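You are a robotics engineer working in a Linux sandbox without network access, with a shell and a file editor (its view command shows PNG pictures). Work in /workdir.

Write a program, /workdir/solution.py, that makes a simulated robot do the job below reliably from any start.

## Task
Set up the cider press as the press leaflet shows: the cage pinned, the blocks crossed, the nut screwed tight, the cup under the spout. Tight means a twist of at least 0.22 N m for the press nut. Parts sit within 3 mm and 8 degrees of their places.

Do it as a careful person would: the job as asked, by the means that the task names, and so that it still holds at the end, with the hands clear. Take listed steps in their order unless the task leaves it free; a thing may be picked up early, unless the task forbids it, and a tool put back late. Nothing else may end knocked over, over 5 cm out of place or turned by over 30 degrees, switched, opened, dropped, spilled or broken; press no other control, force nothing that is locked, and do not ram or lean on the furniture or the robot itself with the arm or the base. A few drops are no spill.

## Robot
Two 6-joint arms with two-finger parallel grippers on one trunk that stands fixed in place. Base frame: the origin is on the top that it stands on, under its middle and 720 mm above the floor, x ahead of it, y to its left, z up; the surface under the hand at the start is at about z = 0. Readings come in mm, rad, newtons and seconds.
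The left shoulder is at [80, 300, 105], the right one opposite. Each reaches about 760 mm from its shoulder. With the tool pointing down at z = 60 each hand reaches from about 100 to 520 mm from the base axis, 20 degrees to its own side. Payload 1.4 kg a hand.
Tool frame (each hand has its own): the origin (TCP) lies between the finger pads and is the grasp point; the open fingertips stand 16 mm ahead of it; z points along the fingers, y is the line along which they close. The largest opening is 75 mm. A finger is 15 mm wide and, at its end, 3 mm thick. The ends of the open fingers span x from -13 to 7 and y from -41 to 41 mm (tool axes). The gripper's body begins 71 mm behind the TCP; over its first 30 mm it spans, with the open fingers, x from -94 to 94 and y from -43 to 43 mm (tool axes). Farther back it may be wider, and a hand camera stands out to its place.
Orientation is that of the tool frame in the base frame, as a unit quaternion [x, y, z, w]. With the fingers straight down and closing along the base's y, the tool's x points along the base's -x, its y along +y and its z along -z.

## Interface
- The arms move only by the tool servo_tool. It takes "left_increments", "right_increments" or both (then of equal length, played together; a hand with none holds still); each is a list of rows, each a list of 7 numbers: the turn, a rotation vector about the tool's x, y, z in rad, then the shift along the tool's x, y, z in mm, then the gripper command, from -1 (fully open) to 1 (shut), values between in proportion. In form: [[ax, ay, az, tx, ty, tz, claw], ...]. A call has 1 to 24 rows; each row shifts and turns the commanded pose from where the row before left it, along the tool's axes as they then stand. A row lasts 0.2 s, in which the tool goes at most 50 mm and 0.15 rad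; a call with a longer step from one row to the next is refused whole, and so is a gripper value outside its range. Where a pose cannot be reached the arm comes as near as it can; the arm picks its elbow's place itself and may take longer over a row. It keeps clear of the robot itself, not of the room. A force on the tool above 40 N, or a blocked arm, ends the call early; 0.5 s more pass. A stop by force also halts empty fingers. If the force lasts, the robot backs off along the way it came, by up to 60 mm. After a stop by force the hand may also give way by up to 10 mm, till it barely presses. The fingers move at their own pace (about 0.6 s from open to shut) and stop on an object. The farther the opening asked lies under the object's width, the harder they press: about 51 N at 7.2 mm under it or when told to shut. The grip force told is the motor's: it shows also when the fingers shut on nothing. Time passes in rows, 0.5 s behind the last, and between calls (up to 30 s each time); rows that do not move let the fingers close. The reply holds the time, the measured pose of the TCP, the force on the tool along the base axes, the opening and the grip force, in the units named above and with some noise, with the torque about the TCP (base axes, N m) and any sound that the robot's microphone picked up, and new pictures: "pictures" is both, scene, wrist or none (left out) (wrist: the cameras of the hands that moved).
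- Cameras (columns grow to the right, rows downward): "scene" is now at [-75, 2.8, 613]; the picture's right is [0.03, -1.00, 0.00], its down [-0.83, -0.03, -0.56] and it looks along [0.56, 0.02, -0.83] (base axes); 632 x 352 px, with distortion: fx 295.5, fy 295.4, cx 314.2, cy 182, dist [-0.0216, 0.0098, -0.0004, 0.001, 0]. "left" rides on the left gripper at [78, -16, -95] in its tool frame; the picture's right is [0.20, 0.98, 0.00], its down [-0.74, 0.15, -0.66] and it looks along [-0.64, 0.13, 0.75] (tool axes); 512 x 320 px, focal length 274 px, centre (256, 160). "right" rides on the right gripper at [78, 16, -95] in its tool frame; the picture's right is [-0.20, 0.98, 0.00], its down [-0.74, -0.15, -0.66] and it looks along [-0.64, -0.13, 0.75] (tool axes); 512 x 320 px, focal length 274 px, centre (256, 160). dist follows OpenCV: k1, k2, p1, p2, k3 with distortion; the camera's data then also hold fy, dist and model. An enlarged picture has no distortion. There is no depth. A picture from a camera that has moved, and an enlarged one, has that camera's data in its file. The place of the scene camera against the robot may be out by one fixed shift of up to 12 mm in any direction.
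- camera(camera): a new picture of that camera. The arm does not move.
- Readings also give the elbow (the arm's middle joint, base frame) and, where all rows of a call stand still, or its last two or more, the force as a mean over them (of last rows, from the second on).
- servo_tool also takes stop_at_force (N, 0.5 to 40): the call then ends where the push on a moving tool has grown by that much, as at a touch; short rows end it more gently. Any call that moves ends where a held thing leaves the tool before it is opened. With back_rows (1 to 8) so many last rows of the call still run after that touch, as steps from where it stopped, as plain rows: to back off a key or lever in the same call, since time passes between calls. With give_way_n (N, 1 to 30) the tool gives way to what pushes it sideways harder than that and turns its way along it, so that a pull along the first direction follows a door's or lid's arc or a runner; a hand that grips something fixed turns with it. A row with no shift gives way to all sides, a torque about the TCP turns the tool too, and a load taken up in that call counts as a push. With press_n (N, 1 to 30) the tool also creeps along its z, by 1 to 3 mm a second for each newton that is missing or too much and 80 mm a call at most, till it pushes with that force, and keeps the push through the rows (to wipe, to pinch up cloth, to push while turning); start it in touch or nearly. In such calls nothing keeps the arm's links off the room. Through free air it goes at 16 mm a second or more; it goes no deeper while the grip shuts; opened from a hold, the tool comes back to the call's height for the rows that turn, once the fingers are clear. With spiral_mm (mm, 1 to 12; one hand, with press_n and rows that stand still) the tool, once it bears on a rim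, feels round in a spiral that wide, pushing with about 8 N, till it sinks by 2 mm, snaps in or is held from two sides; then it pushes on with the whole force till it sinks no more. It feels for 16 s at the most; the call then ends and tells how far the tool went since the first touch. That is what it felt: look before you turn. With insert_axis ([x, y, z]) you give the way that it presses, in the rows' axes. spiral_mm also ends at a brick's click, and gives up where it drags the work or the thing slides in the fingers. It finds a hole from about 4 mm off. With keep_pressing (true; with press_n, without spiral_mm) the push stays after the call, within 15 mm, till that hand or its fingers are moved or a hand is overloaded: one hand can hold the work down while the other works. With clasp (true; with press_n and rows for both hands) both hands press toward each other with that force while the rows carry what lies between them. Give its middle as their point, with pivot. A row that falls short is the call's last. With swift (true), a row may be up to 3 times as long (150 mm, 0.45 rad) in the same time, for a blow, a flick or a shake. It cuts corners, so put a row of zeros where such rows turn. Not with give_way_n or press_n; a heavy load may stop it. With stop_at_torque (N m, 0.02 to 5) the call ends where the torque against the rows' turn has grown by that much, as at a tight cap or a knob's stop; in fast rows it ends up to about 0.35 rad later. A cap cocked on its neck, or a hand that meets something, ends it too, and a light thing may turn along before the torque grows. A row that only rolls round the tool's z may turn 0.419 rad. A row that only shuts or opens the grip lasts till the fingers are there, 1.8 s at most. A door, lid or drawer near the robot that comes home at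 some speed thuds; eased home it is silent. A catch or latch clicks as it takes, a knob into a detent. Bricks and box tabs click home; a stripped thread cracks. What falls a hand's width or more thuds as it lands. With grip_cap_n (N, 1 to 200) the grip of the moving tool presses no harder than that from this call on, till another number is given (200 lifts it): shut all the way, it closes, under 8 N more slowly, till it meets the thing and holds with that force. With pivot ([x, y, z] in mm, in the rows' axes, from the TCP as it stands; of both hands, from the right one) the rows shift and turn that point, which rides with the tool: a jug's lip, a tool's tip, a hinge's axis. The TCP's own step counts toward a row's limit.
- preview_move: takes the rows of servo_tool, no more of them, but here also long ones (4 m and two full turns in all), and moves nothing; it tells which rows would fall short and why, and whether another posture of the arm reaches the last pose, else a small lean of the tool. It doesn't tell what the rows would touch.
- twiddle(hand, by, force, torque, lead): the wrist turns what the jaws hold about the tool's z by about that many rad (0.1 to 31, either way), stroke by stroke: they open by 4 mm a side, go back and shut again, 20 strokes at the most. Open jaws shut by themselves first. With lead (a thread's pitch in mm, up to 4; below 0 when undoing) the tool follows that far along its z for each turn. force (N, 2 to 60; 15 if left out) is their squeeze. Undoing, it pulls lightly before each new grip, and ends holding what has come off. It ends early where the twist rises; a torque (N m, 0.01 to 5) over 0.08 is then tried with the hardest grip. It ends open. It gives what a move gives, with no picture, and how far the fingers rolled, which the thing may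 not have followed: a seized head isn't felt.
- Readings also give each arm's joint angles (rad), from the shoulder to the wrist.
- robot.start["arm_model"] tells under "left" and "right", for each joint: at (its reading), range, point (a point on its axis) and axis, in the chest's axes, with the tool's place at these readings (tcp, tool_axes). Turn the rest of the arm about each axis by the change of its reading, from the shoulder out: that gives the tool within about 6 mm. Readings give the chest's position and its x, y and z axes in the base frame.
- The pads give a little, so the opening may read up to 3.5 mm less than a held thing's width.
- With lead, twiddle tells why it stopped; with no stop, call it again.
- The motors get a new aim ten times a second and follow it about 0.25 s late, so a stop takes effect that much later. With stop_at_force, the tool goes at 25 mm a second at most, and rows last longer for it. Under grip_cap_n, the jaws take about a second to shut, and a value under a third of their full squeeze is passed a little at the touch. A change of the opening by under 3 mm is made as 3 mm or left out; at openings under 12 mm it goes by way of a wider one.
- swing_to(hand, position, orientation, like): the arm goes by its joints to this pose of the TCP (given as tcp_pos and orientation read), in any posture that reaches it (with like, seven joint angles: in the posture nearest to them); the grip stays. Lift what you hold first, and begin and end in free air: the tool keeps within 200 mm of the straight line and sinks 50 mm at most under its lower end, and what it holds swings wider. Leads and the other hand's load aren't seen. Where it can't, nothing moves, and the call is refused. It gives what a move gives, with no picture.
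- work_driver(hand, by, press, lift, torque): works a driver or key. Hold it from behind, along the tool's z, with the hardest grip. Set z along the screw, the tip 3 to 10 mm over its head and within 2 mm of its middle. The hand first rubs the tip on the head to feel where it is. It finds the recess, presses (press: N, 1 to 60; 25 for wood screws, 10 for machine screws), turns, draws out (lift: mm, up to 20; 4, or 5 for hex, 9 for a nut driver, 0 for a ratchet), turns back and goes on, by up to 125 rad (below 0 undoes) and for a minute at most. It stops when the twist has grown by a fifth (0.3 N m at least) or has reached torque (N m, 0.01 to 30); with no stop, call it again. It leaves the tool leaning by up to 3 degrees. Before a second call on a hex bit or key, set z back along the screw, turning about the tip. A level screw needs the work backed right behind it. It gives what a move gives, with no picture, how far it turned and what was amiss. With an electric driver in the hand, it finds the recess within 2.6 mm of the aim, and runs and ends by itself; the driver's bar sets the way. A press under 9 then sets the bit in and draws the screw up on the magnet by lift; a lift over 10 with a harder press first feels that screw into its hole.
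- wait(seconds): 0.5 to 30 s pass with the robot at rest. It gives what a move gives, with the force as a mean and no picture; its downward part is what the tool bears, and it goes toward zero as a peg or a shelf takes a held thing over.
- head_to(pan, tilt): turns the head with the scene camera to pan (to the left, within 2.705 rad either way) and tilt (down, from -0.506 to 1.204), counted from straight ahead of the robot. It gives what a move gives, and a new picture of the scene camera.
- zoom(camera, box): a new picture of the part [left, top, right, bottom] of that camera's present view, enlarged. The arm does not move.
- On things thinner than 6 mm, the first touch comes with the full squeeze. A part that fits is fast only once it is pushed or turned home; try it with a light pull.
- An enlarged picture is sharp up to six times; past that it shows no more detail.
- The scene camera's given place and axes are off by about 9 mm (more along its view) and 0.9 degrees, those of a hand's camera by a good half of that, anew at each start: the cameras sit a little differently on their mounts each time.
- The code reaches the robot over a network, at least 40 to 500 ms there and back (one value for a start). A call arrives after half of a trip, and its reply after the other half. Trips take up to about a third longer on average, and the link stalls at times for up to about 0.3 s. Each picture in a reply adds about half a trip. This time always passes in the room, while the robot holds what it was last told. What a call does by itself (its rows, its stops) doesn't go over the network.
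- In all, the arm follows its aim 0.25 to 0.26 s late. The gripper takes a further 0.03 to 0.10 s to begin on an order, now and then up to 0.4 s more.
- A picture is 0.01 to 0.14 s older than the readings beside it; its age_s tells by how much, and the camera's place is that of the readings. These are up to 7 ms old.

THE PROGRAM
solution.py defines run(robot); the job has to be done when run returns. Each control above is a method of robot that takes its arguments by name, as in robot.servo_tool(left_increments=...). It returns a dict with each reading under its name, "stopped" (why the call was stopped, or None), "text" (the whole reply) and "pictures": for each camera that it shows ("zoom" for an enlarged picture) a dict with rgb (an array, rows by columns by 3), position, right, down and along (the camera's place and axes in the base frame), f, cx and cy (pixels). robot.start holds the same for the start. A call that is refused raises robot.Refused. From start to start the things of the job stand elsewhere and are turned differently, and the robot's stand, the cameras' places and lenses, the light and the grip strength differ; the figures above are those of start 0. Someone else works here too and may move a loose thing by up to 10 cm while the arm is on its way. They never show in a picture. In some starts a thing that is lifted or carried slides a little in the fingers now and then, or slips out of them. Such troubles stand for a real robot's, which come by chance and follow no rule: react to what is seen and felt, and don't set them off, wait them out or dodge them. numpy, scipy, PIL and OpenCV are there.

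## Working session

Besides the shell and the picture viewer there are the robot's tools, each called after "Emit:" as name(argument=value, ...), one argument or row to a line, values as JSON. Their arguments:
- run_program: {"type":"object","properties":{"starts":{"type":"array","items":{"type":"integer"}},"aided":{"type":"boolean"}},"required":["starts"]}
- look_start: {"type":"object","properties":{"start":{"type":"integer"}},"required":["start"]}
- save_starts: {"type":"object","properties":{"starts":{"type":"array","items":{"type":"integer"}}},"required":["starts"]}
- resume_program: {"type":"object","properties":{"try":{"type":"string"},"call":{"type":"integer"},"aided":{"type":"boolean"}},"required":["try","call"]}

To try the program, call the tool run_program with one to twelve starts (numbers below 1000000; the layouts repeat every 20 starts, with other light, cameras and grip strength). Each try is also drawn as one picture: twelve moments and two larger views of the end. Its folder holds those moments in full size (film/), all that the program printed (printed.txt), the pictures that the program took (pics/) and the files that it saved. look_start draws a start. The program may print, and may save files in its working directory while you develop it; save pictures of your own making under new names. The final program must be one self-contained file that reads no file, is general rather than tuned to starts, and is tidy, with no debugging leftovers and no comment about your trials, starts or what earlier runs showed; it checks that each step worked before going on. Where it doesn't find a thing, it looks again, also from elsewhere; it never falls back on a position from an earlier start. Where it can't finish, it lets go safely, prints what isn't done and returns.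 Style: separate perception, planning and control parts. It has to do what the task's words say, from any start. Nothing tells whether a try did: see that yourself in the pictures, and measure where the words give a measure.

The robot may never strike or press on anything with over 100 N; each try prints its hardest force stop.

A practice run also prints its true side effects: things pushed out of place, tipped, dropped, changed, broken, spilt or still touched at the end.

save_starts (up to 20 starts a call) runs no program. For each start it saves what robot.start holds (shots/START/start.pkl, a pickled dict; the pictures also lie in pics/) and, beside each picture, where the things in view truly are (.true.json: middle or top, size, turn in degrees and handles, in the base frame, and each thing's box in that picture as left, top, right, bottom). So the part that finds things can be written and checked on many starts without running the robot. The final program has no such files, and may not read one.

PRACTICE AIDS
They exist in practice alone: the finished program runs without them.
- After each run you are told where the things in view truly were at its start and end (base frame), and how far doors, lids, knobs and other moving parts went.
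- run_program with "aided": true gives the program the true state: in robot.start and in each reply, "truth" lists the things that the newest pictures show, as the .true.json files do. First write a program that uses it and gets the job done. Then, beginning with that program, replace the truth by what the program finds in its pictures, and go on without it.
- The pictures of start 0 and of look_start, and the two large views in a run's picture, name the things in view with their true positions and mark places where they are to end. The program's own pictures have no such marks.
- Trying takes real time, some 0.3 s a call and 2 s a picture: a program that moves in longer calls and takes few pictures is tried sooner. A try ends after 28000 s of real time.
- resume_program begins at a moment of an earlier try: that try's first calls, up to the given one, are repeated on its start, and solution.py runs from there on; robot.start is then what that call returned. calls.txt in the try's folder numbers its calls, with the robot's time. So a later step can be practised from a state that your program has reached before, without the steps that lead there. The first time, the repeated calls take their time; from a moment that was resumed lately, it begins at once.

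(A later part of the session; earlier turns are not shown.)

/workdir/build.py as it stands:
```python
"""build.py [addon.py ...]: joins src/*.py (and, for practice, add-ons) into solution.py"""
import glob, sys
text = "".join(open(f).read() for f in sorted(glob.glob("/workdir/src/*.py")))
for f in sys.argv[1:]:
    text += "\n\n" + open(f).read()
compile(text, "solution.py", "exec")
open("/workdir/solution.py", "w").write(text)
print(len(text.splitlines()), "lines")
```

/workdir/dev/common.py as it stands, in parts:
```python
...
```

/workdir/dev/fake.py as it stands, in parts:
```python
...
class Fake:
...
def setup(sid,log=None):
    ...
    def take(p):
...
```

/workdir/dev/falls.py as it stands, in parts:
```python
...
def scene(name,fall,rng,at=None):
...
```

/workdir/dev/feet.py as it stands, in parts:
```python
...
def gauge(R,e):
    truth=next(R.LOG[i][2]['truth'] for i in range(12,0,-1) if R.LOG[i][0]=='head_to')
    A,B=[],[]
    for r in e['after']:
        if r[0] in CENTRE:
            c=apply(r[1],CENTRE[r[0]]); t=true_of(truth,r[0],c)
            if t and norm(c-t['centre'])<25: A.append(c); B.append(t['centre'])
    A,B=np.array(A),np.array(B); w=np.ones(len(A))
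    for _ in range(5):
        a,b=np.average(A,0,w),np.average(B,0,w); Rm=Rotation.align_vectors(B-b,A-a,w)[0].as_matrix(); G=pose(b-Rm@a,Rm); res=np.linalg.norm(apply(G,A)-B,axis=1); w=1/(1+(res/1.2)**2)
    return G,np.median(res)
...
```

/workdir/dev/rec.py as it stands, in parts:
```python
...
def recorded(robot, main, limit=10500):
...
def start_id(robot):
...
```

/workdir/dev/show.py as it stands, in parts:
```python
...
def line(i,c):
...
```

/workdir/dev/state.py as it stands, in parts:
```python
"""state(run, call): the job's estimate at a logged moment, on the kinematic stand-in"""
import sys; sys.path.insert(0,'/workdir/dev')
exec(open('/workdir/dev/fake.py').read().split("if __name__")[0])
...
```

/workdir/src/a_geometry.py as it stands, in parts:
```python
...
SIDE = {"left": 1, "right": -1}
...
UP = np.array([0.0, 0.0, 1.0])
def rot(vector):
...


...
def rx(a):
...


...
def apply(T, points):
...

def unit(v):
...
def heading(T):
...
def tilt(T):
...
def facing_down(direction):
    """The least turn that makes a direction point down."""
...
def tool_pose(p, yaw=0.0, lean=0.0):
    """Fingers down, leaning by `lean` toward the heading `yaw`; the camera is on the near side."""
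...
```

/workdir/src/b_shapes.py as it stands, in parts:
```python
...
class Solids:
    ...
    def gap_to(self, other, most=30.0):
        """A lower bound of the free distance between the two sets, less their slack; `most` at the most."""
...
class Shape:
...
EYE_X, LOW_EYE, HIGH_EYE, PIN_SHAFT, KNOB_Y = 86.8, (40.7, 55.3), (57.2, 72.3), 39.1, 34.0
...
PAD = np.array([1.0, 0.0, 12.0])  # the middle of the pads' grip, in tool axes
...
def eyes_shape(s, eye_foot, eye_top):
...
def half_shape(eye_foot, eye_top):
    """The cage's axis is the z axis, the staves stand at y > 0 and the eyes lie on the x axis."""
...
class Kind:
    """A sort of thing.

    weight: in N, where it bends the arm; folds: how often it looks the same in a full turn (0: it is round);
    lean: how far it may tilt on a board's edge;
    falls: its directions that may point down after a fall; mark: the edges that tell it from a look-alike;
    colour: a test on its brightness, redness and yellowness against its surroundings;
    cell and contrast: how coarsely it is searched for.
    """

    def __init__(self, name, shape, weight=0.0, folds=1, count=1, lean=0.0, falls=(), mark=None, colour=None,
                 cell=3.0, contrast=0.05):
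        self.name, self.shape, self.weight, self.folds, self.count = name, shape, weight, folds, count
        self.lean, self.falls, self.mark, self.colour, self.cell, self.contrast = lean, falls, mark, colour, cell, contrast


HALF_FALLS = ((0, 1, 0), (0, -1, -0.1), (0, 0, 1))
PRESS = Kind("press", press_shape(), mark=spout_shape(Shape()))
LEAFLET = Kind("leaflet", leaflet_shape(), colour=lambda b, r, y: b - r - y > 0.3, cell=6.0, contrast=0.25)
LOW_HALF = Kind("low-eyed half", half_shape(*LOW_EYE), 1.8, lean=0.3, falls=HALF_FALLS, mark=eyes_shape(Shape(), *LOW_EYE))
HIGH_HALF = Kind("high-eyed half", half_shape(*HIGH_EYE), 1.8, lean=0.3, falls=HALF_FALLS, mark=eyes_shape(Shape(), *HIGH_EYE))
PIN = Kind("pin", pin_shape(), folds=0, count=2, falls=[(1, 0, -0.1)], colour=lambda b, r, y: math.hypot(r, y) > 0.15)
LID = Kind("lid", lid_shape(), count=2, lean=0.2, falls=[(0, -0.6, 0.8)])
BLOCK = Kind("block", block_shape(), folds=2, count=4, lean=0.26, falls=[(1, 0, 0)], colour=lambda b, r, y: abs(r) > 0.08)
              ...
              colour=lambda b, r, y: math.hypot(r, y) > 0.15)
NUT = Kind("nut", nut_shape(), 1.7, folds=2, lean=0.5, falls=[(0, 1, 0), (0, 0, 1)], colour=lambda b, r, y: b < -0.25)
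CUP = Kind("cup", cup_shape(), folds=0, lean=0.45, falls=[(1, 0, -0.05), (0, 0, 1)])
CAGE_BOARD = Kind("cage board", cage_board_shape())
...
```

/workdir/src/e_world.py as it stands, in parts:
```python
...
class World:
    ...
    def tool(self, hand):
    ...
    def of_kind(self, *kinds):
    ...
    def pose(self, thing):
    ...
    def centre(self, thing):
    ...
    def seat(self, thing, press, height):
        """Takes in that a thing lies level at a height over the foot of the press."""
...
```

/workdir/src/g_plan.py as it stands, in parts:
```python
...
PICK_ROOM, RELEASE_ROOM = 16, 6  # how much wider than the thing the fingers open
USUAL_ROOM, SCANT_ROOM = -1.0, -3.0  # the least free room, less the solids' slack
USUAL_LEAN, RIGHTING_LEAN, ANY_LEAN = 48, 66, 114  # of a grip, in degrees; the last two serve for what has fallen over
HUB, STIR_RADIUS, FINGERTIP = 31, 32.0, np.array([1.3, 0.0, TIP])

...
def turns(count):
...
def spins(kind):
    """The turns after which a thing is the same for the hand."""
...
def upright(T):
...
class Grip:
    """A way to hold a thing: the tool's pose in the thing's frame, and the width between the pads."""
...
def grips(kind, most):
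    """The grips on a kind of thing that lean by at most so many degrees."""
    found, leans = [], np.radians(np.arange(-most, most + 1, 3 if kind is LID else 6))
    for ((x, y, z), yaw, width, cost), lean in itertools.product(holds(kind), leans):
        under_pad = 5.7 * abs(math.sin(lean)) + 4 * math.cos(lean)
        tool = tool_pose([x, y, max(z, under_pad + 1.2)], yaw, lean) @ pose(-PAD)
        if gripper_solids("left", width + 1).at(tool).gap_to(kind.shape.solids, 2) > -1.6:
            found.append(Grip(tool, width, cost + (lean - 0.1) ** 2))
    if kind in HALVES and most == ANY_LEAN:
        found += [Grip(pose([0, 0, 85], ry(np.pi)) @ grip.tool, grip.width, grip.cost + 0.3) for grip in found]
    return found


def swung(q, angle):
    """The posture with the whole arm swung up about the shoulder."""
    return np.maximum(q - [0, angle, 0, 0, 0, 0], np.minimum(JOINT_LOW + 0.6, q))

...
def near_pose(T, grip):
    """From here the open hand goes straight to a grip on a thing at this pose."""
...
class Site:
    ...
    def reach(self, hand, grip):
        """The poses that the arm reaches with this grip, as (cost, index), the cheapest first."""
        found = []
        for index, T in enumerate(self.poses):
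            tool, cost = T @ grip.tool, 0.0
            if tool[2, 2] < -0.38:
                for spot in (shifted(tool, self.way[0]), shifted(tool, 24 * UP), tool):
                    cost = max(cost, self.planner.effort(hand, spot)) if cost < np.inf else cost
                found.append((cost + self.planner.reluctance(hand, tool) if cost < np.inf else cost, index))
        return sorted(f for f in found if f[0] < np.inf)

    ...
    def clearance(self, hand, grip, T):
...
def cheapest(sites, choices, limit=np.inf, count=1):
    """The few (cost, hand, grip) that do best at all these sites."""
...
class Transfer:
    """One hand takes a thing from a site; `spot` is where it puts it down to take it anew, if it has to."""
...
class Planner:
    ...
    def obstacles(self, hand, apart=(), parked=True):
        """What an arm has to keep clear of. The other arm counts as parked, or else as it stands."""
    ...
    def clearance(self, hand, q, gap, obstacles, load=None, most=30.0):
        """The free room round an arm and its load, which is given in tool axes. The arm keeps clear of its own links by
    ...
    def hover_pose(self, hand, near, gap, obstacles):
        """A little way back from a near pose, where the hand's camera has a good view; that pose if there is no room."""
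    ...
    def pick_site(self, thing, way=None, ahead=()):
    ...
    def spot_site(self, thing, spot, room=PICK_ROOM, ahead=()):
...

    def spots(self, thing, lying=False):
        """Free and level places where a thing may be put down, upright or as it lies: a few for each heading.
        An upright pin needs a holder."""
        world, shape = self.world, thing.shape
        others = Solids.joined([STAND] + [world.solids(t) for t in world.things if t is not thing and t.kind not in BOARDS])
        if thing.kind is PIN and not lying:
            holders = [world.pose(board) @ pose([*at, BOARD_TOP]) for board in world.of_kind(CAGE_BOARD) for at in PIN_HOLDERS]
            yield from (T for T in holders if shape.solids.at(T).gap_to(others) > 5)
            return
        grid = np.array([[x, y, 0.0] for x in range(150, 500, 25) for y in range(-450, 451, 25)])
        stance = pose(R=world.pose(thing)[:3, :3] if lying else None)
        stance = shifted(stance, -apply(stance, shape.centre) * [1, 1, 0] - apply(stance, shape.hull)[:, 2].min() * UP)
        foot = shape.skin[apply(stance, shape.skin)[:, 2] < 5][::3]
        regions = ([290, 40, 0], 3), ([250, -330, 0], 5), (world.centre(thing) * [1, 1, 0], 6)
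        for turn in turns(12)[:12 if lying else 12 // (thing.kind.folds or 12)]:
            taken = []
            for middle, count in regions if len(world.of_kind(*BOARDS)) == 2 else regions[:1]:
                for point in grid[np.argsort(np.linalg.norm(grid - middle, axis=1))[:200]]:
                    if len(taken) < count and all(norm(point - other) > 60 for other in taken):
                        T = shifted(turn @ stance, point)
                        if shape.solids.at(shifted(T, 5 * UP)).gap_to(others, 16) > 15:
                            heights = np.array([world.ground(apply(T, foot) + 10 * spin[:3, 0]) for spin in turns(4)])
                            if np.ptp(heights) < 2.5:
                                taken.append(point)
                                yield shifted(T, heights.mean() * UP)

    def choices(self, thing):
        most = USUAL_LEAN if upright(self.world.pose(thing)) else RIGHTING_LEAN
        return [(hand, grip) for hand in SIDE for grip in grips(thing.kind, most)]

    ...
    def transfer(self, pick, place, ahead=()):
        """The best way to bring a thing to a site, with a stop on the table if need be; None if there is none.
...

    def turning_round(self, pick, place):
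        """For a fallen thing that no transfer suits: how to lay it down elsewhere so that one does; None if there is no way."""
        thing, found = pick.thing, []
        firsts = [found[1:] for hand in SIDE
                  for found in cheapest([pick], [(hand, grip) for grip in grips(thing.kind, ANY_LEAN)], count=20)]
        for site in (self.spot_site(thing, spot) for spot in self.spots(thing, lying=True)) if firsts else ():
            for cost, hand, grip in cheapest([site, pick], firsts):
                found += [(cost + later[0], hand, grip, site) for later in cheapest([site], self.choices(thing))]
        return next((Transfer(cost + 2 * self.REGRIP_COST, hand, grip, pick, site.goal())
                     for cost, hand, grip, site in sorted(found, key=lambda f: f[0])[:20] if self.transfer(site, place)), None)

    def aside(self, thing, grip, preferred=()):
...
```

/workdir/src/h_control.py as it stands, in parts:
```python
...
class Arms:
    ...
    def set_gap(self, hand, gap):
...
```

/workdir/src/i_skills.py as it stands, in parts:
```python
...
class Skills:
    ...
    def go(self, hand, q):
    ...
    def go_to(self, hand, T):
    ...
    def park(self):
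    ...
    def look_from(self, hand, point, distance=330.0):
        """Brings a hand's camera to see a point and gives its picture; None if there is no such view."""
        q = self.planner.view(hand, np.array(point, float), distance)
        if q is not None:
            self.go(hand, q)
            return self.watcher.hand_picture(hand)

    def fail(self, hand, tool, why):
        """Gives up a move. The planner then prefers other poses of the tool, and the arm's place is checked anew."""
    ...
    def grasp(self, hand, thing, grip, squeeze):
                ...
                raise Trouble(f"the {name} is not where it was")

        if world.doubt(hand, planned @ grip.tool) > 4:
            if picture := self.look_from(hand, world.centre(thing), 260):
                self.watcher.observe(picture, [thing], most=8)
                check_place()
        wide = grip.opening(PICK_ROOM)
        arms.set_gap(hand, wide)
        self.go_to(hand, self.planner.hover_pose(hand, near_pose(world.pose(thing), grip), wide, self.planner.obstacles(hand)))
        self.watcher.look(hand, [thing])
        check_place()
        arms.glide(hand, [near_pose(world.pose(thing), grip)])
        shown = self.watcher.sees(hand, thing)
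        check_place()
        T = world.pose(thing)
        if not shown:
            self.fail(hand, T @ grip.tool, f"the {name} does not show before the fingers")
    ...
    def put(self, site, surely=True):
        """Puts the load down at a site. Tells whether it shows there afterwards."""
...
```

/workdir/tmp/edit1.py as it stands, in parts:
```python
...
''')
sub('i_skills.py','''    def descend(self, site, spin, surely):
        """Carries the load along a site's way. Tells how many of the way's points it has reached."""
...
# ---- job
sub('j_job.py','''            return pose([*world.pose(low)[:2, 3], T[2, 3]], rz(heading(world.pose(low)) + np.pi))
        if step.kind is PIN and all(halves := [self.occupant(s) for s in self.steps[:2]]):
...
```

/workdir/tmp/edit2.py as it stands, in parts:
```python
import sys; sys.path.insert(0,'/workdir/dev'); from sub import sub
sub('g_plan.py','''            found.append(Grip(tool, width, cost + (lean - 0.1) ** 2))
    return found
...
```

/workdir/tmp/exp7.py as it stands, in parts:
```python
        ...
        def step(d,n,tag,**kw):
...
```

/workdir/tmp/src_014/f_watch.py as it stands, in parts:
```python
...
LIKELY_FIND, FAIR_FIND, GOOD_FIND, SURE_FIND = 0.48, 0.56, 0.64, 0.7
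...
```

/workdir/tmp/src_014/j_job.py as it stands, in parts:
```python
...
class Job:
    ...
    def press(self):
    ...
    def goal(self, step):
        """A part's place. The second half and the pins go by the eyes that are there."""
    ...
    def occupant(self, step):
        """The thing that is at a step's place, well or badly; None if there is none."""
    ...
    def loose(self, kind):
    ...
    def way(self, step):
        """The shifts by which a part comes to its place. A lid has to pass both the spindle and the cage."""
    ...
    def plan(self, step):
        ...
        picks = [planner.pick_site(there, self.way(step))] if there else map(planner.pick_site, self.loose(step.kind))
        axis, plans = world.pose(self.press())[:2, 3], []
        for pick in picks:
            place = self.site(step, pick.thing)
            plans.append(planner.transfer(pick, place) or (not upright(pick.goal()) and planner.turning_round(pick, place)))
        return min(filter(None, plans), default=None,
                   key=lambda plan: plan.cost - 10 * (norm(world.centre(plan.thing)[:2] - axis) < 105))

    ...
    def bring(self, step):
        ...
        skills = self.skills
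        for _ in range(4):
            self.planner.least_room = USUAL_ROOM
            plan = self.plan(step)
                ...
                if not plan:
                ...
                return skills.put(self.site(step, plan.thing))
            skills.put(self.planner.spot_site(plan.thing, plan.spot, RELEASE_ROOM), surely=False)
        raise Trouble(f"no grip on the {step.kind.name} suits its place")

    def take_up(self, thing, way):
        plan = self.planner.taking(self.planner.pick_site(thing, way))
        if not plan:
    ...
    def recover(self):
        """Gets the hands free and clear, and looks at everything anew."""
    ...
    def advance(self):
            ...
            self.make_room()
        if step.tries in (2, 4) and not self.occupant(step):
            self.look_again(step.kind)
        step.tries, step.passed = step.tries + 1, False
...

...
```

```bash
cd /workdir; cat dev/falls.py; cat > /tmp/ed.py <<'E'
import sys; sys.path.insert(0,'/workdir/dev'); from sub import sub
sub('b_shapes.py','''    falls: its directions that may point down after a fall; mark: the edges that tell it from a look-alike;
''','''    falls: its directions that may point down after a fall; tips: those with which it tips upright when it is let go,
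    or else onto its side; mark: the edges that tell it from a look-alike;
''')
sub('b_shapes.py','''falls=(), mark=None, colour=None,
                 cell=3.0, contrast=0.05):
        self.name, self.shape, self.weight, self.folds, self.count = name, shape, weight, folds, count
        self.lean, self.falls, self.mark, self.colour, self.cell, self.contrast = lean, falls, mark, colour, cell, contrast


HALF_FALLS = ((0, 1, 0), (0, -1, -0.1), (0, 0, 1))
''','''falls=(), tips=(), mark=None, colour=None,
                 cell=3.0, contrast=0.05):
        self.name, self.shape, self.weight, self.folds, self.count = name, shape, weight, folds, count
        self.lean, self.falls, self.tips, self.mark, self.colour = lean, falls, tips, mark, colour
        self.cell, self.contrast = cell, contrast


def half_kind(name, eye):
    return Kind(name, half_shape(*eye), 1.8, lean=0.3, falls=[(0, 1, 0), (0, -1, -0.1), (0, 0, 1)],
                tips=[(0, -0.5, -0.87), (0, 0.42, -0.9), (0, 0.94, 0.34)], mark=eyes_shape(Shape(), *eye))


''')
sub('b_shapes.py','''LOW_HALF = Kind("low-eyed half", half_shape(*LOW_EYE), 1.8, lean=0.3, falls=HALF_FALLS, mark=eyes_shape(Shape(), *LOW_EYE))
HIGH_HALF = Kind("high-eyed half", half_shape(*HIGH_EYE), 1.8, lean=0.3, falls=HALF_FALLS, mark=eyes_shape(Shape(), *HIGH_EYE))
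''','''LOW_HALF, HIGH_HALF = half_kind("low-eyed half", LOW_EYE), half_kind("high-eyed half", HIGH_EYE)
''')
sub('b_shapes.py','lean=0.2, falls=[(0, -0.6, 0.8)])','lean=0.2, falls=[(0, -0.6, 0.8)], tips=[(0, -0.75, -0.66)])')
sub('b_shapes.py','''falls=[(0, 1, 0), (0, 0, 1)], colour=lambda b, r, y: b < -0.25)''','''falls=[(0, 1, 0), (0, 0, 1)], tips=[(0, -0.5, -0.87), (0, 0.94, 0.34)],
           colour=lambda b, r, y: b < -0.25)''')
sub('b_shapes.py','falls=[(1, 0, -0.05), (0, 0, 1)])','falls=[(1, 0, -0.05), (0, 0, 1)], tips=[(0.55, 0, -0.84), (0.97, 0, 0.24)])')
sub('g_plan.py','''= 48, 66, 114  # of a grip, in degrees; the last two serve for what has fallen over
''','''= 48, 66, 156  # of a grip, in degrees; the last two serve for what does not stand level
FACE_HOLDS = {NUT: ((0, 8, 12.75), 25.5), LID: ((0, 54, 5.55), 11.1)}  # one pad on the top and one under the foot
''')
sub('g_plan.py','''grip.cost + 0.3) for grip in found]
    return found
''','''grip.cost + 0.3) for grip in found]
    if kind in FACE_HOLDS and most == ANY_LEAN:
        point, width = FACE_HOLDS[kind]
        found += [Grip(pose(point, rx(-np.pi / 2)) @ tool_pose([0, 0, 0], yaw, lean) @ pose(-PAD), width, lean ** 2)
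                  for yaw in (0, np.pi) for lean in np.radians(np.arange(-48, 49, 8))]
    return found
''')
sub('g_plan.py','''    def spots(self, thing, lying=False):
        """Free and level places where a thing may be put down, upright or as it lies: a few for each heading.
        An upright pin needs a holder."""
        world, shape = self.world, thing.shape
''','''    def spots(self, thing, down=None):
        """Free and level places where a thing may be put down, upright or with another of its directions down: a few
        for each heading. An upright pin needs a holder."""
        world, shape, lying = self.world, thing.shape, down is not None
''')
sub('g_plan.py','stance = pose(R=world.pose(thing)[:3, :3] if lying else None)','stance = pose(R=facing_down(down) if lying else None)')
sub('g_plan.py','''        for turn in turns(12)[:12 if lying''','''        room = 30 if lying else 15
        for turn in turns(12)[:12 if lying''')
sub('g_plan.py','.gap_to(others, 16) > 15:','.gap_to(others, room + 1) > room:')
sub('g_plan.py','most = USUAL_LEAN if upright(self.world.pose(thing)) else RIGHTING_LEAN','most = USUAL_LEAN if tilt(self.world.pose(thing)) < 0.35 else RIGHTING_LEAN')
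sub('g_plan.py','''    def turning_round(self, pick, place):
        """For a fallen thing that no transfer suits: how to lay it down elsewhere so that one does; None if there is no way."""
        thing, found = pick.thing, []
        firsts = [found[1:] for hand in SIDE
                  for found in cheapest([pick], [(hand, grip) for grip in grips(thing.kind, ANY_LEAN)], count=20)]
        for site in (self.spot_site(thing, spot) for spot in self.spots(thing, lying=True)) if firsts else ():
            for cost, hand, grip in cheapest([site, pick], firsts):
                found += [(cost + later[0], hand, grip, site) for later in cheapest([site], self.choices(thing))]
        return next((Transfer(cost + 2 * self.REGRIP_COST, hand, grip, pick, site.goal())
                     for cost, hand, grip, site in sorted(found, key=lambda f: f[0])[:20] if self.transfer(site, place)), None)
''','''    def layings(self, pick, down):
        """Ways to take a fallen thing and to let it go with one of its directions down, as (cost, hand, grip, site)."""
        thing, downs = pick.thing, np.array([spin[:3, :3] @ unit(down) for spin in pick.spins])
        usable = [grip for grip in grips(thing.kind, ANY_LEAN) if (downs @ grip.tool[:3, 2]).max() > LEAST_DIP]
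        firsts = [found[1:] for hand in SIDE for found in cheapest([pick], [(hand, grip) for grip in usable], count=20)]
        for site in (self.spot_site(thing, spot) for spot in self.spots(thing, down)) if firsts else ():
            yield from ((*found, site) for found in cheapest([site, pick], firsts))

    def tipping(self, pick):
        """How to let a fallen thing go so that it tips toward upright; None if there is no way."""
        for down in pick.thing.kind.tips:
            found = sorted(self.layings(pick, down), key=lambda f: f[0]) if -down[2] > pick.goal()[2, 2] + 0.4 else ()
            for cost, hand, grip, site in found:
                return Transfer(cost + 2 * self.REGRIP_COST, hand, grip, pick, site.goal())

    def turning_round(self, pick, place):
        """How to lay a fallen thing down elsewhere so that a transfer suits it; None if there is no way."""
        found = [(cost + later[0], hand, grip, site) for cost, hand, grip, site in self.layings(pick, -pick.goal()[2, :3])
                 for later in cheapest([site], self.choices(pick.thing))]
        return next((Transfer(cost + 2 * self.REGRIP_COST, hand, grip, pick, site.goal())
                     for cost, hand, grip, site in sorted(found, key=lambda f: f[0])[:20]
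                     if self.transfer(site, place) or self.tipping(site)), None)

    def bringing(self, pick, place):
        """The first move of the best way to bring a thing to a site; None if there is none."""
        plan = self.transfer(pick, place)
        if upright(pick.goal()) or (plan and plan.cost < 6):
            return plan
        plans = [plan, self.tipping(pick)]
        return min(filter(None, plans), key=lambda p: p.cost) if any(plans) else self.turning_round(pick, place)
''')
sub('g_plan.py','if tool[2, 2] < -0.38:','if -tool[2, 2] > LEAST_DIP:')
sub('g_plan.py','''FACE_HOLDS =''','''LEAST_DIP = 0.38  # the sine of the angle by which the fingers point down
FACE_HOLDS =''')
sub('j_job.py','''        axis, plans = world.pose(self.press())[:2, 3], []
        for pick in picks:
            place = self.site(step, pick.thing)
            plans.append(planner.transfer(pick, place) or (not upright(pick.goal()) and planner.turning_round(pick, place)))
''','''        axis, plans = world.pose(self.press())[:2, 3], [planner.bringing(pick, self.site(step, pick.thing)) for pick in picks]
''')
sub('j_job.py','''        for _ in range(4):
            self.planner.least_room''','''        for _ in range(5):
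            self.planner.least_room''')
sub('j_job.py','''            skills.put(self.planner.spot_site(plan.thing, plan.spot, RELEASE_ROOM), surely=False)
        raise''','''            skills.put(self.planner.spot_site(plan.thing, plan.spot, RELEASE_ROOM), surely=False)
            if tilt(plan.spot) > 0.1:
                plan.thing.fallen = True
                self.recover()
        raise''')
sub('j_job.py','''        if step.tries in (2, 4) and not self.occupant(step):
''','''        unsure = any(thing.evidence < GOOD_FIND for thing in self.loose(step.kind))
        if step.tries in ((1, 3, 5) if unsure else (2, 4)) and not self.occupant(step):
''')
sub('i_skills.py','''        if q is not None:
            self.go(hand, q)
''','''        if q is not None:
            self.arms.set_gap(hand, 75)
            self.go(hand, q)
''')
sub('i_skills.py','''        self.go_to(hand, self.planner.hover_pose(hand, near_pose(world.pose(thing), grip), wide, self.planner.obstacles(hand)))
''','''        try:
            self.go_to(hand, self.planner.hover_pose(hand, near_pose(world.pose(thing), grip), wide, self.planner.obstacles(hand)))
        except Trouble as trouble:
            self.fail(hand, planned @ grip.tool, str(trouble))
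''')
E
python3 /tmp/ed.py; grep -n "look_from" src/*.py
```

```text
"""falls.py kind fall N [seed]: can the planner bring a thing that has fallen near its place? (teleporting)"""
from fake import *
def teleport(J,line):
    W=J.world
    def take(p): line.append('take(%s%.1f)'%(p.hand[0],p.cost)); J.last=p; W.turn_frame(p.thing,p.spin); assert norm(rotvec(p.spin[:3,:3]))<1e-6 or p.thing.kind.folds!=1
    def put(site,surely=True):
        p=J.last; i=site.best(p.hand,p.grip,-3.5)[1]
        if i is None: raise Trouble('cannot be put as held')
        T=site.poses[i]; W.filter.value[site.thing]=T; line.append('put@%s t%.0f'%(W.centre(site.thing)[:2].round(),np.degrees(tilt(T)))); return True
    def drag(t,hand,tool,shift):
        line.append('DRAG'); T=W.pose(t); W.filter.value[t]=pose(T[:3,3]+shift,rz(heading(T))); seat(W,t)
    J.skills.take,J.skills.put,J.skills.drag=take,put,drag; J.look_again=lambda k:0
def scene(name,fall,rng,at=None):
    sid=int(rng.integers(20)); R,J=setup(sid); W=J.world; W.filter.cov*=1e-3
    steps=[s for s in J.steps if s.kind.name.endswith(name)]; st=steps[rng.integers(len(steps))]
    if not W.of_kind(st.kind): return scene(name,fall,rng)
    for s in J.steps[:J.steps.index(st)]:
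        c=J.loose(s.kind) or [W.add(s.kind,np.eye(4))]; W.filter.value[c[0]]=J.goal(s); c[0].fitted=True
    c=J.loose(st.kind)
    if not c: return scene(name,fall,rng)
    th=c[0]; W.things=[t for t in W.things if t not in c[1:] or st.kind in HALVES]; home=W.centre(th)
    others=Solids.joined([STAND]+[W.solids(t) for t in W.things if t is not th and t.kind not in BOARDS])
    for _ in range(400):
        Rm=rz(rng.uniform(0,2*np.pi))@(facing_down(st.kind.falls[fall]) if fall>=0 else np.eye(3)); p=home+np.r_[rng.normal(0,55,2),0]
        W.filter.value[th]=pose(p-Rm@th.shape.centre,Rm); seat(W,th)
        pts=apply(W.pose(th),th.shape.skin); low=pts[pts[:,2]<pts[:,2].min()+4]
        if abs(p[1])<530 and 100<p[0]<600 and W.solids(th).gap_to(others)>2 and np.ptp(W.ground(low))<2: return sid,J,st,th
    return scene(name,fall,rng)
if __name__=='__main__':
    name,fall,N=sys.argv[1],int(sys.argv[2]),int(sys.argv[3]); rng=np.random.default_rng(int(sys.argv[4]) if len(sys.argv)>4 else 0); good=0
    for n in range(N):
        sid,J,st,th=scene(name,fall,rng); W=J.world; line=[]; teleport(J,line); t0=time.process_time()
        head='L%d %s z%s'%(sid,W.centre(th).round(),W.pose(th)[:2,2].round(1))
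        try: J.bring(st); good+=1; ok='ok  '
        except Trouble as e: ok='FAIL'; line.append(str(e)[:22])
        if ok=='FAIL' or os.environ.get('V'): print(ok,head,' '.join(line),'%.0fs'%(time.process_time()-t0),flush=True)
    print(name,fall,'%d/%d'%(good,N))
src/i_skills.py:58:    def look_from(self, hand, point, distance=330.0):
src/i_skills.py:84:            if picture := self.look_from(hand, world.centre(thing), 260):
src/j_job.py:31:                picture = self.skills.look_from(hand, point, distance)
src/j_job.py:46:            if picture := self.skills.look_from("left" if point[1] > 0 else "right", point):
src/j_job.py:65:            if picture := self.skills.look_from("left" if centre[1] > 0 else "right", centre, 280):
```

```bash
cd /workdir/dev; cat > /tmp/ed.py <<'E'
s=open('falls.py').read()
s=s.replace("    J.skills.take,J.skills.put,","""    def recover():
        t=J.last.thing; T=W.pose(t); d=-T[2,:3]; t.fallen=False; c=W.centre(t)
        ends=[np.array([0,0,-1.])]+[sp[:3,:3]@unit(f) for f in t.kind.falls for sp in spins(t.kind)]
        e=ends[0] if d[2]<-0.6 else max(ends,key=lambda e:e@d); ax=np.cross(T[:3,:3]@e,-UP); Rm=rot(unit(ax)*math.acos(min(1,e@d)))@T[:3,:3]
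        W.filter.value[t]=pose(c-Rm@t.shape.centre,Rm); seat(W,t); line.append('->t%.0f'%np.degrees(tilt(W.pose(t))))
    J.recover=recover
    J.skills.take,J.skills.put,""")
open('falls.py','w').write(s)
E
python3 /tmp/ed.py; export OMP_NUM_THREADS=1 OPENBLAS_NUM_THREADS=1; export V=1
(timeout 560 sh -c 'python3 falls.py nut 0 6; python3 falls.py lid 0 5; python3 falls.py nut 1 4; python3 falls.py cup 0 4;  python3 falls.py cup 1 4') > /tmp/p1.txt 2>&1 & (timeout 560 sh -c 'python3 falls.py half 0 6; python3 falls.py half 1 6; python3 falls.py half 2 4') > /tmp/p2.txt 2>&1; wait; cat /tmp/p1.txt /tmp/p2.txt | cut -c1-230
```

```text
ok   L17 [ 388. -504.   25.] z[-0.2  1. ] take(r3.8) put@[ 400. -450.] t30 ->t0 take(r0.3) put@[ 292. -155.] t0 1s
ok   L12 [ 434. -465.   25.] z[0.8 0.7] take(r3.9) put@[ 425. -450.] t30 ->t0 take(r0.3) put@[ 291. -154.] t0 1s
ok   L9 [ 424. -486.   25.] z[0. 1.] take(r3.9) put@[ 425. -450.] t30 ->t0 take(r0.3) put@[ 290. -153.] t0 1s
ok   L8 [ 395. -493.   25.] z[ 0.8 -0.6] take(r3.8) put@[ 400. -450.] t30 ->t0 take(r0.3) put@[ 291. -154.] t0 2s
ok   L17 [ 450. -421.   25.] z[-0.1 -1. ] take(r3.9) put@[ 425. -425.] t30 ->t0 take(r0.3) put@[ 292. -155.] t0 1s
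ok   L2 [ 396. -377.   25.] z[-0.8 -0.6] take(r4.0) put@[300.  50.] t30 ->t0 take(l1.6) put@[ 292. -155.] t0 2s
nut 0 6/6
FAIL L17 [ 369. -478.   26.] z[0.6 0.1] no lid is found within 5s
FAIL L3 [ 327. -501.   26.] z[-0.  -0.6] no lid is found within 5s
ok   L19 [ 368. -484.   26.] z[-0.6  0.1] take(r3.4) put@[ 275. -450.] t49 ->t0 take(r0.6) put@[ 260. -155.] t0 2s
ok   L8 [ 303. -437.   26.] z[-0.3  0.5] take(r3.9) put@[350. 100.] t49 ->t0 take(r2.1) put@[ 323. -154.] t0 2s
FAIL L10 [ 159. -432.   16.] z[ 0.3 -0.5] no lid is found within 4s
lid 0 2/5
FAIL L17 [ 388. -504.   23.] z[ 0. -0.] no nut is found within 14s
FAIL L12 [ 434. -465.   23.] z[-0. -0.] no nut is found within 14s
FAIL L9 [ 424. -486.   23.] z[-0. -0.] no nut is found within 14s
FAIL L8 [ 395. -493.   23.] z[-0.  0.] no nut is found within 12s
nut 1 0/4
ok   L17 [197. 135.  27.] z[-0.1  1. ] take(l4.1) put@[250.   0.] t0 take(r1.4) put@[ 152. -155.] t0 2s
ok   L12 [200. 233.  32.] z[ 0.4 -0.9] take(r3.6) put@[ 250. -325.] t0 take(r1.4) put@[ 151. -154.] t0 1s
ok   L19 [384. 187.  37.] z[1. 0.] take(l4.9) put@[225.  50.] t33 ->t0 take(r1.4) put@[ 152. -155.] t0 2s
ok   L14 [491.  43.  27.] z[-0.1 -1. ] take(r3.7) put@[ 250. -325.] t0 take(r1.4) put@[ 151. -154.] t0 1s
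cup 0 4/4
ok   L17 [182. 201.  19.] z[-0. -0.] take(l9.3) put@[225.  50.] t104 ->t87 take(l5.1) put@[225.  50.] t33 ->t0 take(r1.4) put@[ 152. -155.] t0 4s
ok   L12 [141.  92.  19.] z[-0.  0.] take(r9.4) put@[225.  50.] t104 ->t87 take(l5.1) put@[250.   0.] t0 take(r1.4) put@[ 151. -154.] t0 4s
ok   L5 [514.  78.  19.] z[-0.  0.] take(l9.4) put@[475.  75.] t104 ->t87 take(r5.5) put@[ 300. -375.] t33 ->t0 take(r1.4) put@[ 152. -155.] t0 5s
ok   L16 [553. 289.  19.] z[-0.  0.] take(l9.4) put@[475. 300.] t104 ->t87 take(l5.6) put@[ 250. -325.] t33 ->t0 take(r1.7) put@[ 152. -105.] t0 3s
cup 1 4/4
ok   L17 [408. 274.  52.] z[-1.  -0.1] take(l6.8) put@[400.   0.] t0 take(r0.6) put@[ 292. -190.] t0 5s
ok   L3 [388. 313.  52.] z[ 0.3 -1. ] take(r7.4) put@[200.  50.] t0 take(r0.6) put@[ 292. -190.] t0 4s
ok   L8 [554.  58.  42.] z[-0.7  0.7] take(l4.8) put@[300.  25.] t0 take(r0.8) put@[ 291. -120.] t0 2s
ok   L5 [384. 198.  52.] z[ 0.9 -0.4] take(l9.3) put@[375. 275.] t90 ->t90 take(r6.9) put@[300.  25.] t0 take(r0.6) put@[ 292. -190.] t0 7s
ok   L14 [382. 488.  42.] z[-0.8  0.7] take(l5.9) put@[175. -25.] t0 take(l1.8) put@[ 291. -120.] t0 2s
ok   L7 [302. 485.  42.] z[-0.1 -1. ] take(l5.2) put@[175.  50.] t0 take(r0.8) put@[ 291. -120.] t0 2s
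half 0 6/6
FAIL L17 [408. 274.  51.] z[1.  0.1] no high-eyed half is f 1s
ok   L3 [415. 260.  51.] z[-0.8  0.6] take(l3.3) put@[350.  25.] t0 take(r0.6) put@[ 292. -190.] t0 2s
ok   L9 [347. 274.  51.] z[-0.1 -1. ] take(l5.9) put@[200.  50.] t0 take(r0.6) put@[ 289. -187.] t0 2s
FAIL L16 [337. 347.  51.] z[0.6 0.8] no high-eyed half is f 1s
FAIL L16 [310. 310.  51.] z[0.9 0.4] no high-eyed half is f 1s
FAIL L1 [355. 296.  51.] z[ 1.  -0.1] no high-eyed half is f 1s
half 1 2/6
ok   L17 [408. 274.  53.] z[0. 0.] take(l4.2) put@[400. 275.] t110 ->t90 take(r6.8) put@[300.  25.] t0 take(r0.6) put@[ 292. -190.] t0 7s
ok   L3 [295. 221.  53.] z[-0.  0.] take(l4.1) put@[425. 175.] t110 ->t90 take(l10.8) put@[425. 250.] t25 ->t0 take(l2.6) put@[325.  50.] t0 take(r0.6) put@[ 292. -190.] t0 6s
ok   L7 [347. 279.  53.] z[-0. -0.] take(l4.7) put@[275. 300.] t110 ->t90 take(l9.7) put@[325.  75.] t25 ->t0 take(r0.5) put@[ 291. -190.] t0 5s
ok   L9 [372. 508.  43.] z[0. 0.] take(l4.1) put@[475. 450.] t110 ->t90 take(l7.8) put@[350. 100.] t25 ->t0 take(l2.6) put@[175.  50.] t0 take(r0.6) put@[ 290. -118.] t0 7s
half 2 4/4
```

```bash
cd /workdir/dev; export OMP_NUM_THREADS=1 OPENBLAS_NUM_THREADS=1; cat > /tmp/f1.py <<'E'
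import sys; sys.path.insert(0,'/workdir/dev')
from falls import *
name,fall=sys.argv[1],int(sys.argv[2]); rng=np.random.default_rng(0)
for n in range(int(sys.argv[3])):
    sid,J,st,th=scene(name,fall,rng); W=J.world; P=J.planner; pick=P.pick_site(th); G=grips(th.kind,ANY_LEAN)
    dip=[g for g in G if any(-(T@g.tool)[2,2]>LEAST_DIP for T in pick.poses)]
    reach=[(h,g) for g in dip for h in SIDE if pick.reach(h,g)]
    cl=sorted(((pick.clearance(h,g,pick.poses[pick.reach(h,g)[0][1]]),h,g) for h,g in reach),key=lambda c:-c[0])
    print(sid,W.centre(th).round(),W.pose(th)[:2,2].round(1),'grips',len(G),'dip',len(dip),'reach',len(reach),'clear',sum(c[0]>-1 for c in cl),[(round(c[0],1),c[1][0],tuple(apply(c[2].tool,PAD).round().astype(int).tolist()),tuple(c[2].tool[:3,2].round(1).tolist())) for c in cl[:2]])
E
python3 /tmp/f1.py half 1 6; python3 /tmp/f1.py lid 0 5;  python3 /tmp/f1.py nut 1 2
```

```text
17 [408. 274.  51.] [1.  0.1] grips 404 dip 22 reach 0 clear 0 []
3 [415. 260.  51.] [-0.8  0.6] grips 404 dip 22 reach 8 clear 4 [(np.float64(6.5), 'l', (-45, 54, 77), (-0.5, -0.4, -0.8)), (np.float64(6.1), 'l', (-45, 54, 77), (-0.4, -0.3, -0.9))]
9 [347. 274.  51.] [-0.1 -1. ] grips 404 dip 22 reach 7 clear 1 [(np.float64(-0.8), 'l', (61, 35, 77), (0.3, -0.5, -0.8)), (np.float64(-9.2), 'l', (45, 54, 77), (0.5, -0.4, -0.8))]
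16 [337. 347.  51.] [0.6 0.8] grips 404 dip 22 reach 2 clear 0 [(np.float64(-28.1), 'l', (-61, 35, 8), (-0.3, -0.5, 0.8)), (np.float64(-28.1), 'l', (61, 35, 8), (0.3, -0.5, 0.8))]
16 [310. 310.  51.] [0.9 0.4] grips 404 dip 22 reach 0 clear 0 []
1 [355. 296.  51.] [ 1.  -0.1] grips 404 dip 22 reach 0 clear 0 []
17 [ 369. -478.   26.] [0.6 0.1] grips 2377 dip 103 reach 1 clear 0 [(np.float64(-54.4), 'r', (0, 34, 22), (-0.8, -0.6, 0.1))]
3 [ 327. -501.   26.] [-0.  -0.6] grips 2377 dip 103 reach 15 clear 0 [(np.float64(-71.2), 'r', (0, 54, 6), (0.6, -0.8, 0.0)), (np.float64(-87.5), 'r', (0, 54, 6), (0.5, -0.8, 0.0))]
19 [ 368. -484.   26.] [-0.6  0.1] grips 2377 dip 103 reach 28 clear 11 [(8.0, 'r', (0, 54, 6), (-0.1, -1.0, -0.0)), (8.0, 'r', (0, 54, 6), (0.0, -1.0, -0.0))]
8 [ 303. -437.   26.] [-0.3  0.5] grips 2377 dip 103 reach 41 clear 3 [(np.float64(6.2), 'r', (0, 54, 6), (-0.5, -0.8, -0.0)), (np.float64(2.0), 'r', (0, 54, 6), (-0.3, -1.0, -0.0))]
10 [ 159. -432.   16.] [ 0.3 -0.5] grips 2377 dip 103 reach 0 clear 0 []
17 [ 388. -504.   23.] [ 0. -0.] grips 265 dip 72 reach 51 clear 28 [(np.float64(7.0), 'r', (0, 0, 15), (-0.4, -0.2, 0.9)), (np.float64(7.0), 'r', (0, 0, 15), (-0.4, 0.0, 0.9))]
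12 [ 434. -465.   23.] [-0. -0.] grips 265 dip 72 reach 40 clear 27 [(np.float64(7.0), 'r', (0, 0, 15), (-0.4, -0.2, 0.9)), (np.float64(7.0), 'r', (0, 0, 15), (-0.4, 0.0, 0.9))]
```

```bash
cd /workdir; sed -i 's/tips=\[(0, -0.5, -0.87), (0, 0.94, 0.34)\],/tips=[(0, -0.5, -0.87), (0, 0.88, 0.47)],/' src/b_shapes.py; cd dev; export OMP_NUM_THREADS=1 OPENBLAS_NUM_THREADS=1; cat fake.py | head -70; (V=1 python3 falls.py nut 1 3; V=1 python3 falls.py pin 0 5; V=1 python3 falls.py block 0 3 ) > /tmp/p1.txt 2>&1 & timeout 500 python3 fake.py 0 8 12 > /tmp/p2.txt 2>&1; wait; cut -c1-200 /tmp/p1.txt /tmp/p2.txt
```

```text
"""fake.py starts..: runs the job on a kinematic stand-in, where the estimate is the truth"""
import sys; sys.path.insert(0,'/workdir/dev')
from common import *
load_src('z', globals())
np.set_printoptions(precision=2, suppress=True, linewidth=170)
BY={k.name:k for k in KINDS}
class Refused(Exception): pass
class Fake:
    Refused=Refused
    def __init__(s,sid):
        s.start=pickle.load(open(f'/workdir/shots/{sid}/start.pkl','rb')); s.T={h:read_pose(s.start,h) for h in SIDE}; s.gap={h:75. for h in SIDE}; s.clock=0; s.width=0; s.calls=0; s.pics=0; s.torque=lambda:0
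    def servo_tool(s,left_increments=None,right_increments=None,**kw):
        for h,rows in (('left',left_increments),('right',right_increments)):
            if not rows: continue
            assert 1<=len(rows)<=24,len(rows)
            for r in rows:
                assert norm(r[:3])<=0.15 and norm(r[3:6])<=50,r
                s.T[h]=moved(s.T[h],np.array(r[3:6]+r[:3])); q=inverse(h,s.T[h]); assert joint_room(q)>-0.01,(h,q)
                s.gap[h]=max(37.5*(1-r[6]),s.width if r[6]==1 else 0)
            s.clock+=0.2*len(rows)
        s.clock+=0.65; s.calls+=1; out={'stopped':None,'clock':s.clock,'text':''}
        for h in SIDE:
            T=s.T[h]
            for _ in range(4): T=T@inv(braced(h,T,*s.J.arms.borne[h]))@s.T[h]
            out.update({h+'_tcp_pos':T[:3,3],h+'_orientation':Rotation.from_matrix(T[:3,:3]).as_quat(),h+'_finger_gap':s.gap[h],h+'_joint angles':np.insert(inverse(h,T),2,0),h+'_wrist_torque':[0,0,s.torque()],h+'_ft_force':[0,0,0]})
        return out
def seat(W,t):
    pts=apply(W.pose(t),t.shape.skin); W.filter.value[t]=shifted(W.pose(t),-UP*(pts[:,2]-W.ground(pts).clip(max=17 if t.kind is PLATE else 10)).min())
def setup(sid,log=None):
    R=Fake(sid); J=R.J=Job(R); W=J.world; V=J.watcher; log=[] if log is None else log
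    for n,T in pickle.load(open(f'/workdir/tmp/L{sid}.pkl','rb')): W.add(BY[n],T)
    for t in W.things:
        if t.kind in PARTS: seat(W,t)
    V.unseen=V.unseen[:0]
    def pic(*a): R.pics+=1; R.clock+=0.5; return True
    def observe(p,focus=(),most=0): W.filter.cov*=0.3; return list(focus)
    V.survey=V.search_fall=V.aim_head=V.hand_picture=V.scene_picture=V.table_picture=V.find_turn=pic; V.calibrate=lambda p:0; V.observe=observe
    g=J.arms.shut
    def shut(hand,grip,sq): R.width=grip.width; return g(hand,grip,sq)
    J.arms.shut=shut; u=J.arms.set_gap
    def set_gap(hand,gap):
        if gap: R.width=0
        u(hand,gap)
    J.arms.set_gap=set_gap; tk=J.skills.take
    def take(p):
        if p.spot is not None or p.cost>2.5: log.append('%s:%s%.1f%s'%(p.thing.kind.name[:4],p.hand[0],p.cost,'' if p.spot is None else ' via'))
        tk(p)
    J.skills.take=take; st=J.planner.stroke; si=J.planner.stir
    def stroke(n): r=st(n); log.append('%s%.0f'%(r[0][0],np.degrees(r[3]))); return r
    def stir(n): r=si(n); log.append('stir %s%.2f'%(r[0][0],math.acos(-r[1][2,2]))); return r
    J.planner.stroke,J.planner.stir=stroke,stir; vw=J.planner.view
    def view(h,p,d=330.): q=vw(h,p,d); log.append('v'+h[0]+'-'*(q is None)); return q
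    J.planner.view=view
    R.torque=lambda: 0.8*any(t.turns and W.pose(t)[2,3]<W.pose(J.press())[2,3]+NUT_SEAT for t in W.things)
    return R,J
if __name__=='__main__':
    MOST_TROUBLES=3
    for sid in map(int,sys.argv[1:]):
        log=[]; R,J=setup(sid,log); t=time.process_time(); J.run(); print(sid,'clock %.0f calls %d pics %d cpu %.0f'%(R.clock,R.calls,R.pics,time.process_time()-t),' '.join(log),flush=True)
ok   L17 [ 388. -504.   23.] z[ 0. -0.] take(r11.7) put@[ 400. -450.] t118 ->t90 take(r3.8) put@[ 400. -450.] t30 ->t0 take(r0.3) put@[ 292. -155.] t0 3s
ok   L12 [ 434. -465.   23.] z[-0. -0.] take(r11.6) put@[ 425. -450.] t118 ->t90 take(r3.8) put@[ 425. -450.] t30 ->t0 take(r0.3) put@[ 291. -154.] t0 3s
ok   L9 [ 424. -486.   23.] z[-0. -0.] take(r11.6) put@[ 425. -450.] t118 ->t90 take(r3.8) put@[ 425. -450.] t30 ->t0 take(r0.3) put@[ 290. -153.] t0 3s
nut 1 3/3
ok   L17 [345. 181.  17.] z[-0.1  1. ] take(l0.9) put@[ 205. -155.] t0 0s
ok   L3 [377. 212.  17.] z[ 0.8 -0.5] take(l5.4) put@[375. 200.] t84 ->t84 take(l1.1) put@[ 205. -155.] t0 4s
ok   L12 [237.  94.   7.] z[ 0.6 -0.8] take(l2.8) put@[ 205. -154.] t0 0s
ok   L16 [252. 271.  17.] z[-0.5 -0.9] take(r2.2) put@[ 379. -105.] t0 0s
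ok   L15 [153. 169.   7.] z[-0.6 -0.8] take(l1.8) put@[ 379. -155.] t0 0s
pin 0 5/5
ok   L17 [ 362. -327.   54.] z[-0.1  1. ] take(r6.8) put@[ 350. -325.] t90 ->t90 take(r1.4) put@[ 324. -155.] t0 14s
ok   L3 [ 313. -369.   54.] z[-1.  -0.3] take(r2.0) put@[ 260. -155.] t0 0s
ok   L13 [ 368. -401.   54.] z[ 0.6 -0.8] take(r6.4) put@[250.   0.] t90 ->t90 take(l4.0) put@[300.  50.] t0 take(r1.5) put@[ 292. -123.] t0 9s
block 0 3/3
The press is set up.
0 clock 847 calls 285 pics 275 cpu 17 vl vl vr vr bloc:r2.9 stir r0.45 stir r0.45 r60 l103 r77 l103 r77 l103 r77 cup:l4.9 via cup:l3.2
The press is set up.
8 clock 954 calls 328 pics 313 cpu 39 vl vl vr vr low-:l4.6 via high:l2.5 via bloc:r3.5 via bloc:r3.5 via bloc:r3.2 vl stir r0.45 stir r0.45 r69 l60 r103 l60 r103 l60 r103 r43
The press is set up.
12 clock 952 calls 333 pics 316 cpu 37 vl vl vr vr high:l2.5 via bloc:r3.6 via bloc:r3.5 via bloc:r4.6 via plat:r3.1 via stir r0.45 stir r0.45 r69 l60 r103 l60 r103 l60 r103 r43
```

```bash
cd /workdir; cat > dev/lay.py <<'E'
# ---- practice add-on: lays things on their side first
LAYS = {1: [(NUT, (0, .88, -.47)), (LOW_HALF, (0, .87, -.5))],
        2: [(CUP, (.95, 0, -.3)), (PIN, (1, 0, -.1)), (NUT, (0, .88, -.47))],
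        3: [(HIGH_HALF, (0, -.9, -.42)), (CUP, (.95, 0, -.3))],
        4: [(BLOCK, (1, 0, 0)), (HIGH_HALF, (0, .87, -.5)), (PIN, (1, 0, -.1))]}
def laying(job, lays):
    begin = job.begin
    def begun():
        begin()
        for kind, down in lays:
            try:
                job.skills.park()
                for thing in job.loose(kind):
                    pick = job.planner.pick_site(thing)
                    found = sorted(job.planner.layings(pick, down), key=lambda f: f[0])
                    if not found: print('cannot lay', kind.name); continue
                    cost, hand, grip, site = found[min(len(found) - 1, 3)]
                    job.skills.take(Transfer(cost, hand, grip, pick))
                    job.skills.put(job.planner.spot_site(thing, site.goal(), RELEASE_ROOM), surely=False)
                    thing.fallen = True
                    break
            except Trouble as e: print('laying trouble', e)
            try: job.recover()
            except Trouble as e: print('laying trouble 2', e)
            print('laid', kind.name, STATE['calls'], [(job.world.centre(t).round().tolist(), round(math.degrees(tilt(job.world.pose(t))))) for t in job.world.of_kind(kind) if tilt(job.world.pose(t)) > 0.5])
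    job.begin = begun
    job.run()
def run(robot):
    recorded(robot, lambda job: laying(job, LAYS.get(start_id(robot), [])))
E
cd dev; export OMP_NUM_THREADS=1 OPENBLAS_NUM_THREADS=1; cat > /tmp/l.py <<'E'
import sys; sys.path.insert(0,'/workdir/dev')
from fake import *
exec(open('/workdir/dev/lay.py').read().split('def laying')[0])
for sid,lays in LAYS.items():
    R,J=setup(sid)
    for kind,down in lays:
        for thing in J.loose(kind):
            found=sorted(J.planner.layings(J.planner.pick_site(thing),down),key=lambda f:f[0])
            print(sid,kind.name,len(found),[(round(f[0],1),f[1],f[3].goal()[:3,3].round()) for f in found[3:4]])
            if found: break
E
python3 /tmp/l.py; cd ..; python3 build.py dev/rec.py dev/lay.py
```

```text
1 nut 3 []
1 low-eyed half 14 [(np.float64(0.6), 'left', array([497., -27.,  65.]))]
2 cup 57 [(np.float64(0.4), 'right', array([ 193., -450.,   23.]))]
2 pin 43 [(np.float64(0.8), 'left', array([267., -30.,   3.]))]
2 nut 0 []
3 high-eyed half 14 [(np.float64(0.5), 'left', array([499., 350.,  -1.]))]
3 cup 52 [(np.float64(0.4), 'left', array([341.,  41.,  23.]))]
4 block 11 [(np.float64(2.4), 'right', array([ 280., -435.,   54.]))]
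4 high-eyed half 9 [(np.float64(0.7), 'left', array([479., 200.,  75.]))]
4 pin 41 [(np.float64(0.9), 'left', array([284., 100.,   3.]))]
3070 lines
```

```bash
cd /workdir; sed -i 's/(0, .88, -.47)/(0, .82, -.57)/g' dev/lay.py; cd dev; export OMP_NUM_THREADS=1 OPENBLAS_NUM_THREADS=1; python3 /tmp/l.py | grep nut; cd ..; python3 build.py dev/rec.py dev/lay.py; rm -rf tmp/src_015; cp -r src tmp/src_015
```

```text
1 nut 3 []
2 nut 10 [(np.float64(2.3), 'right', array([234.,  70.,  12.]))]
3070 lines
```

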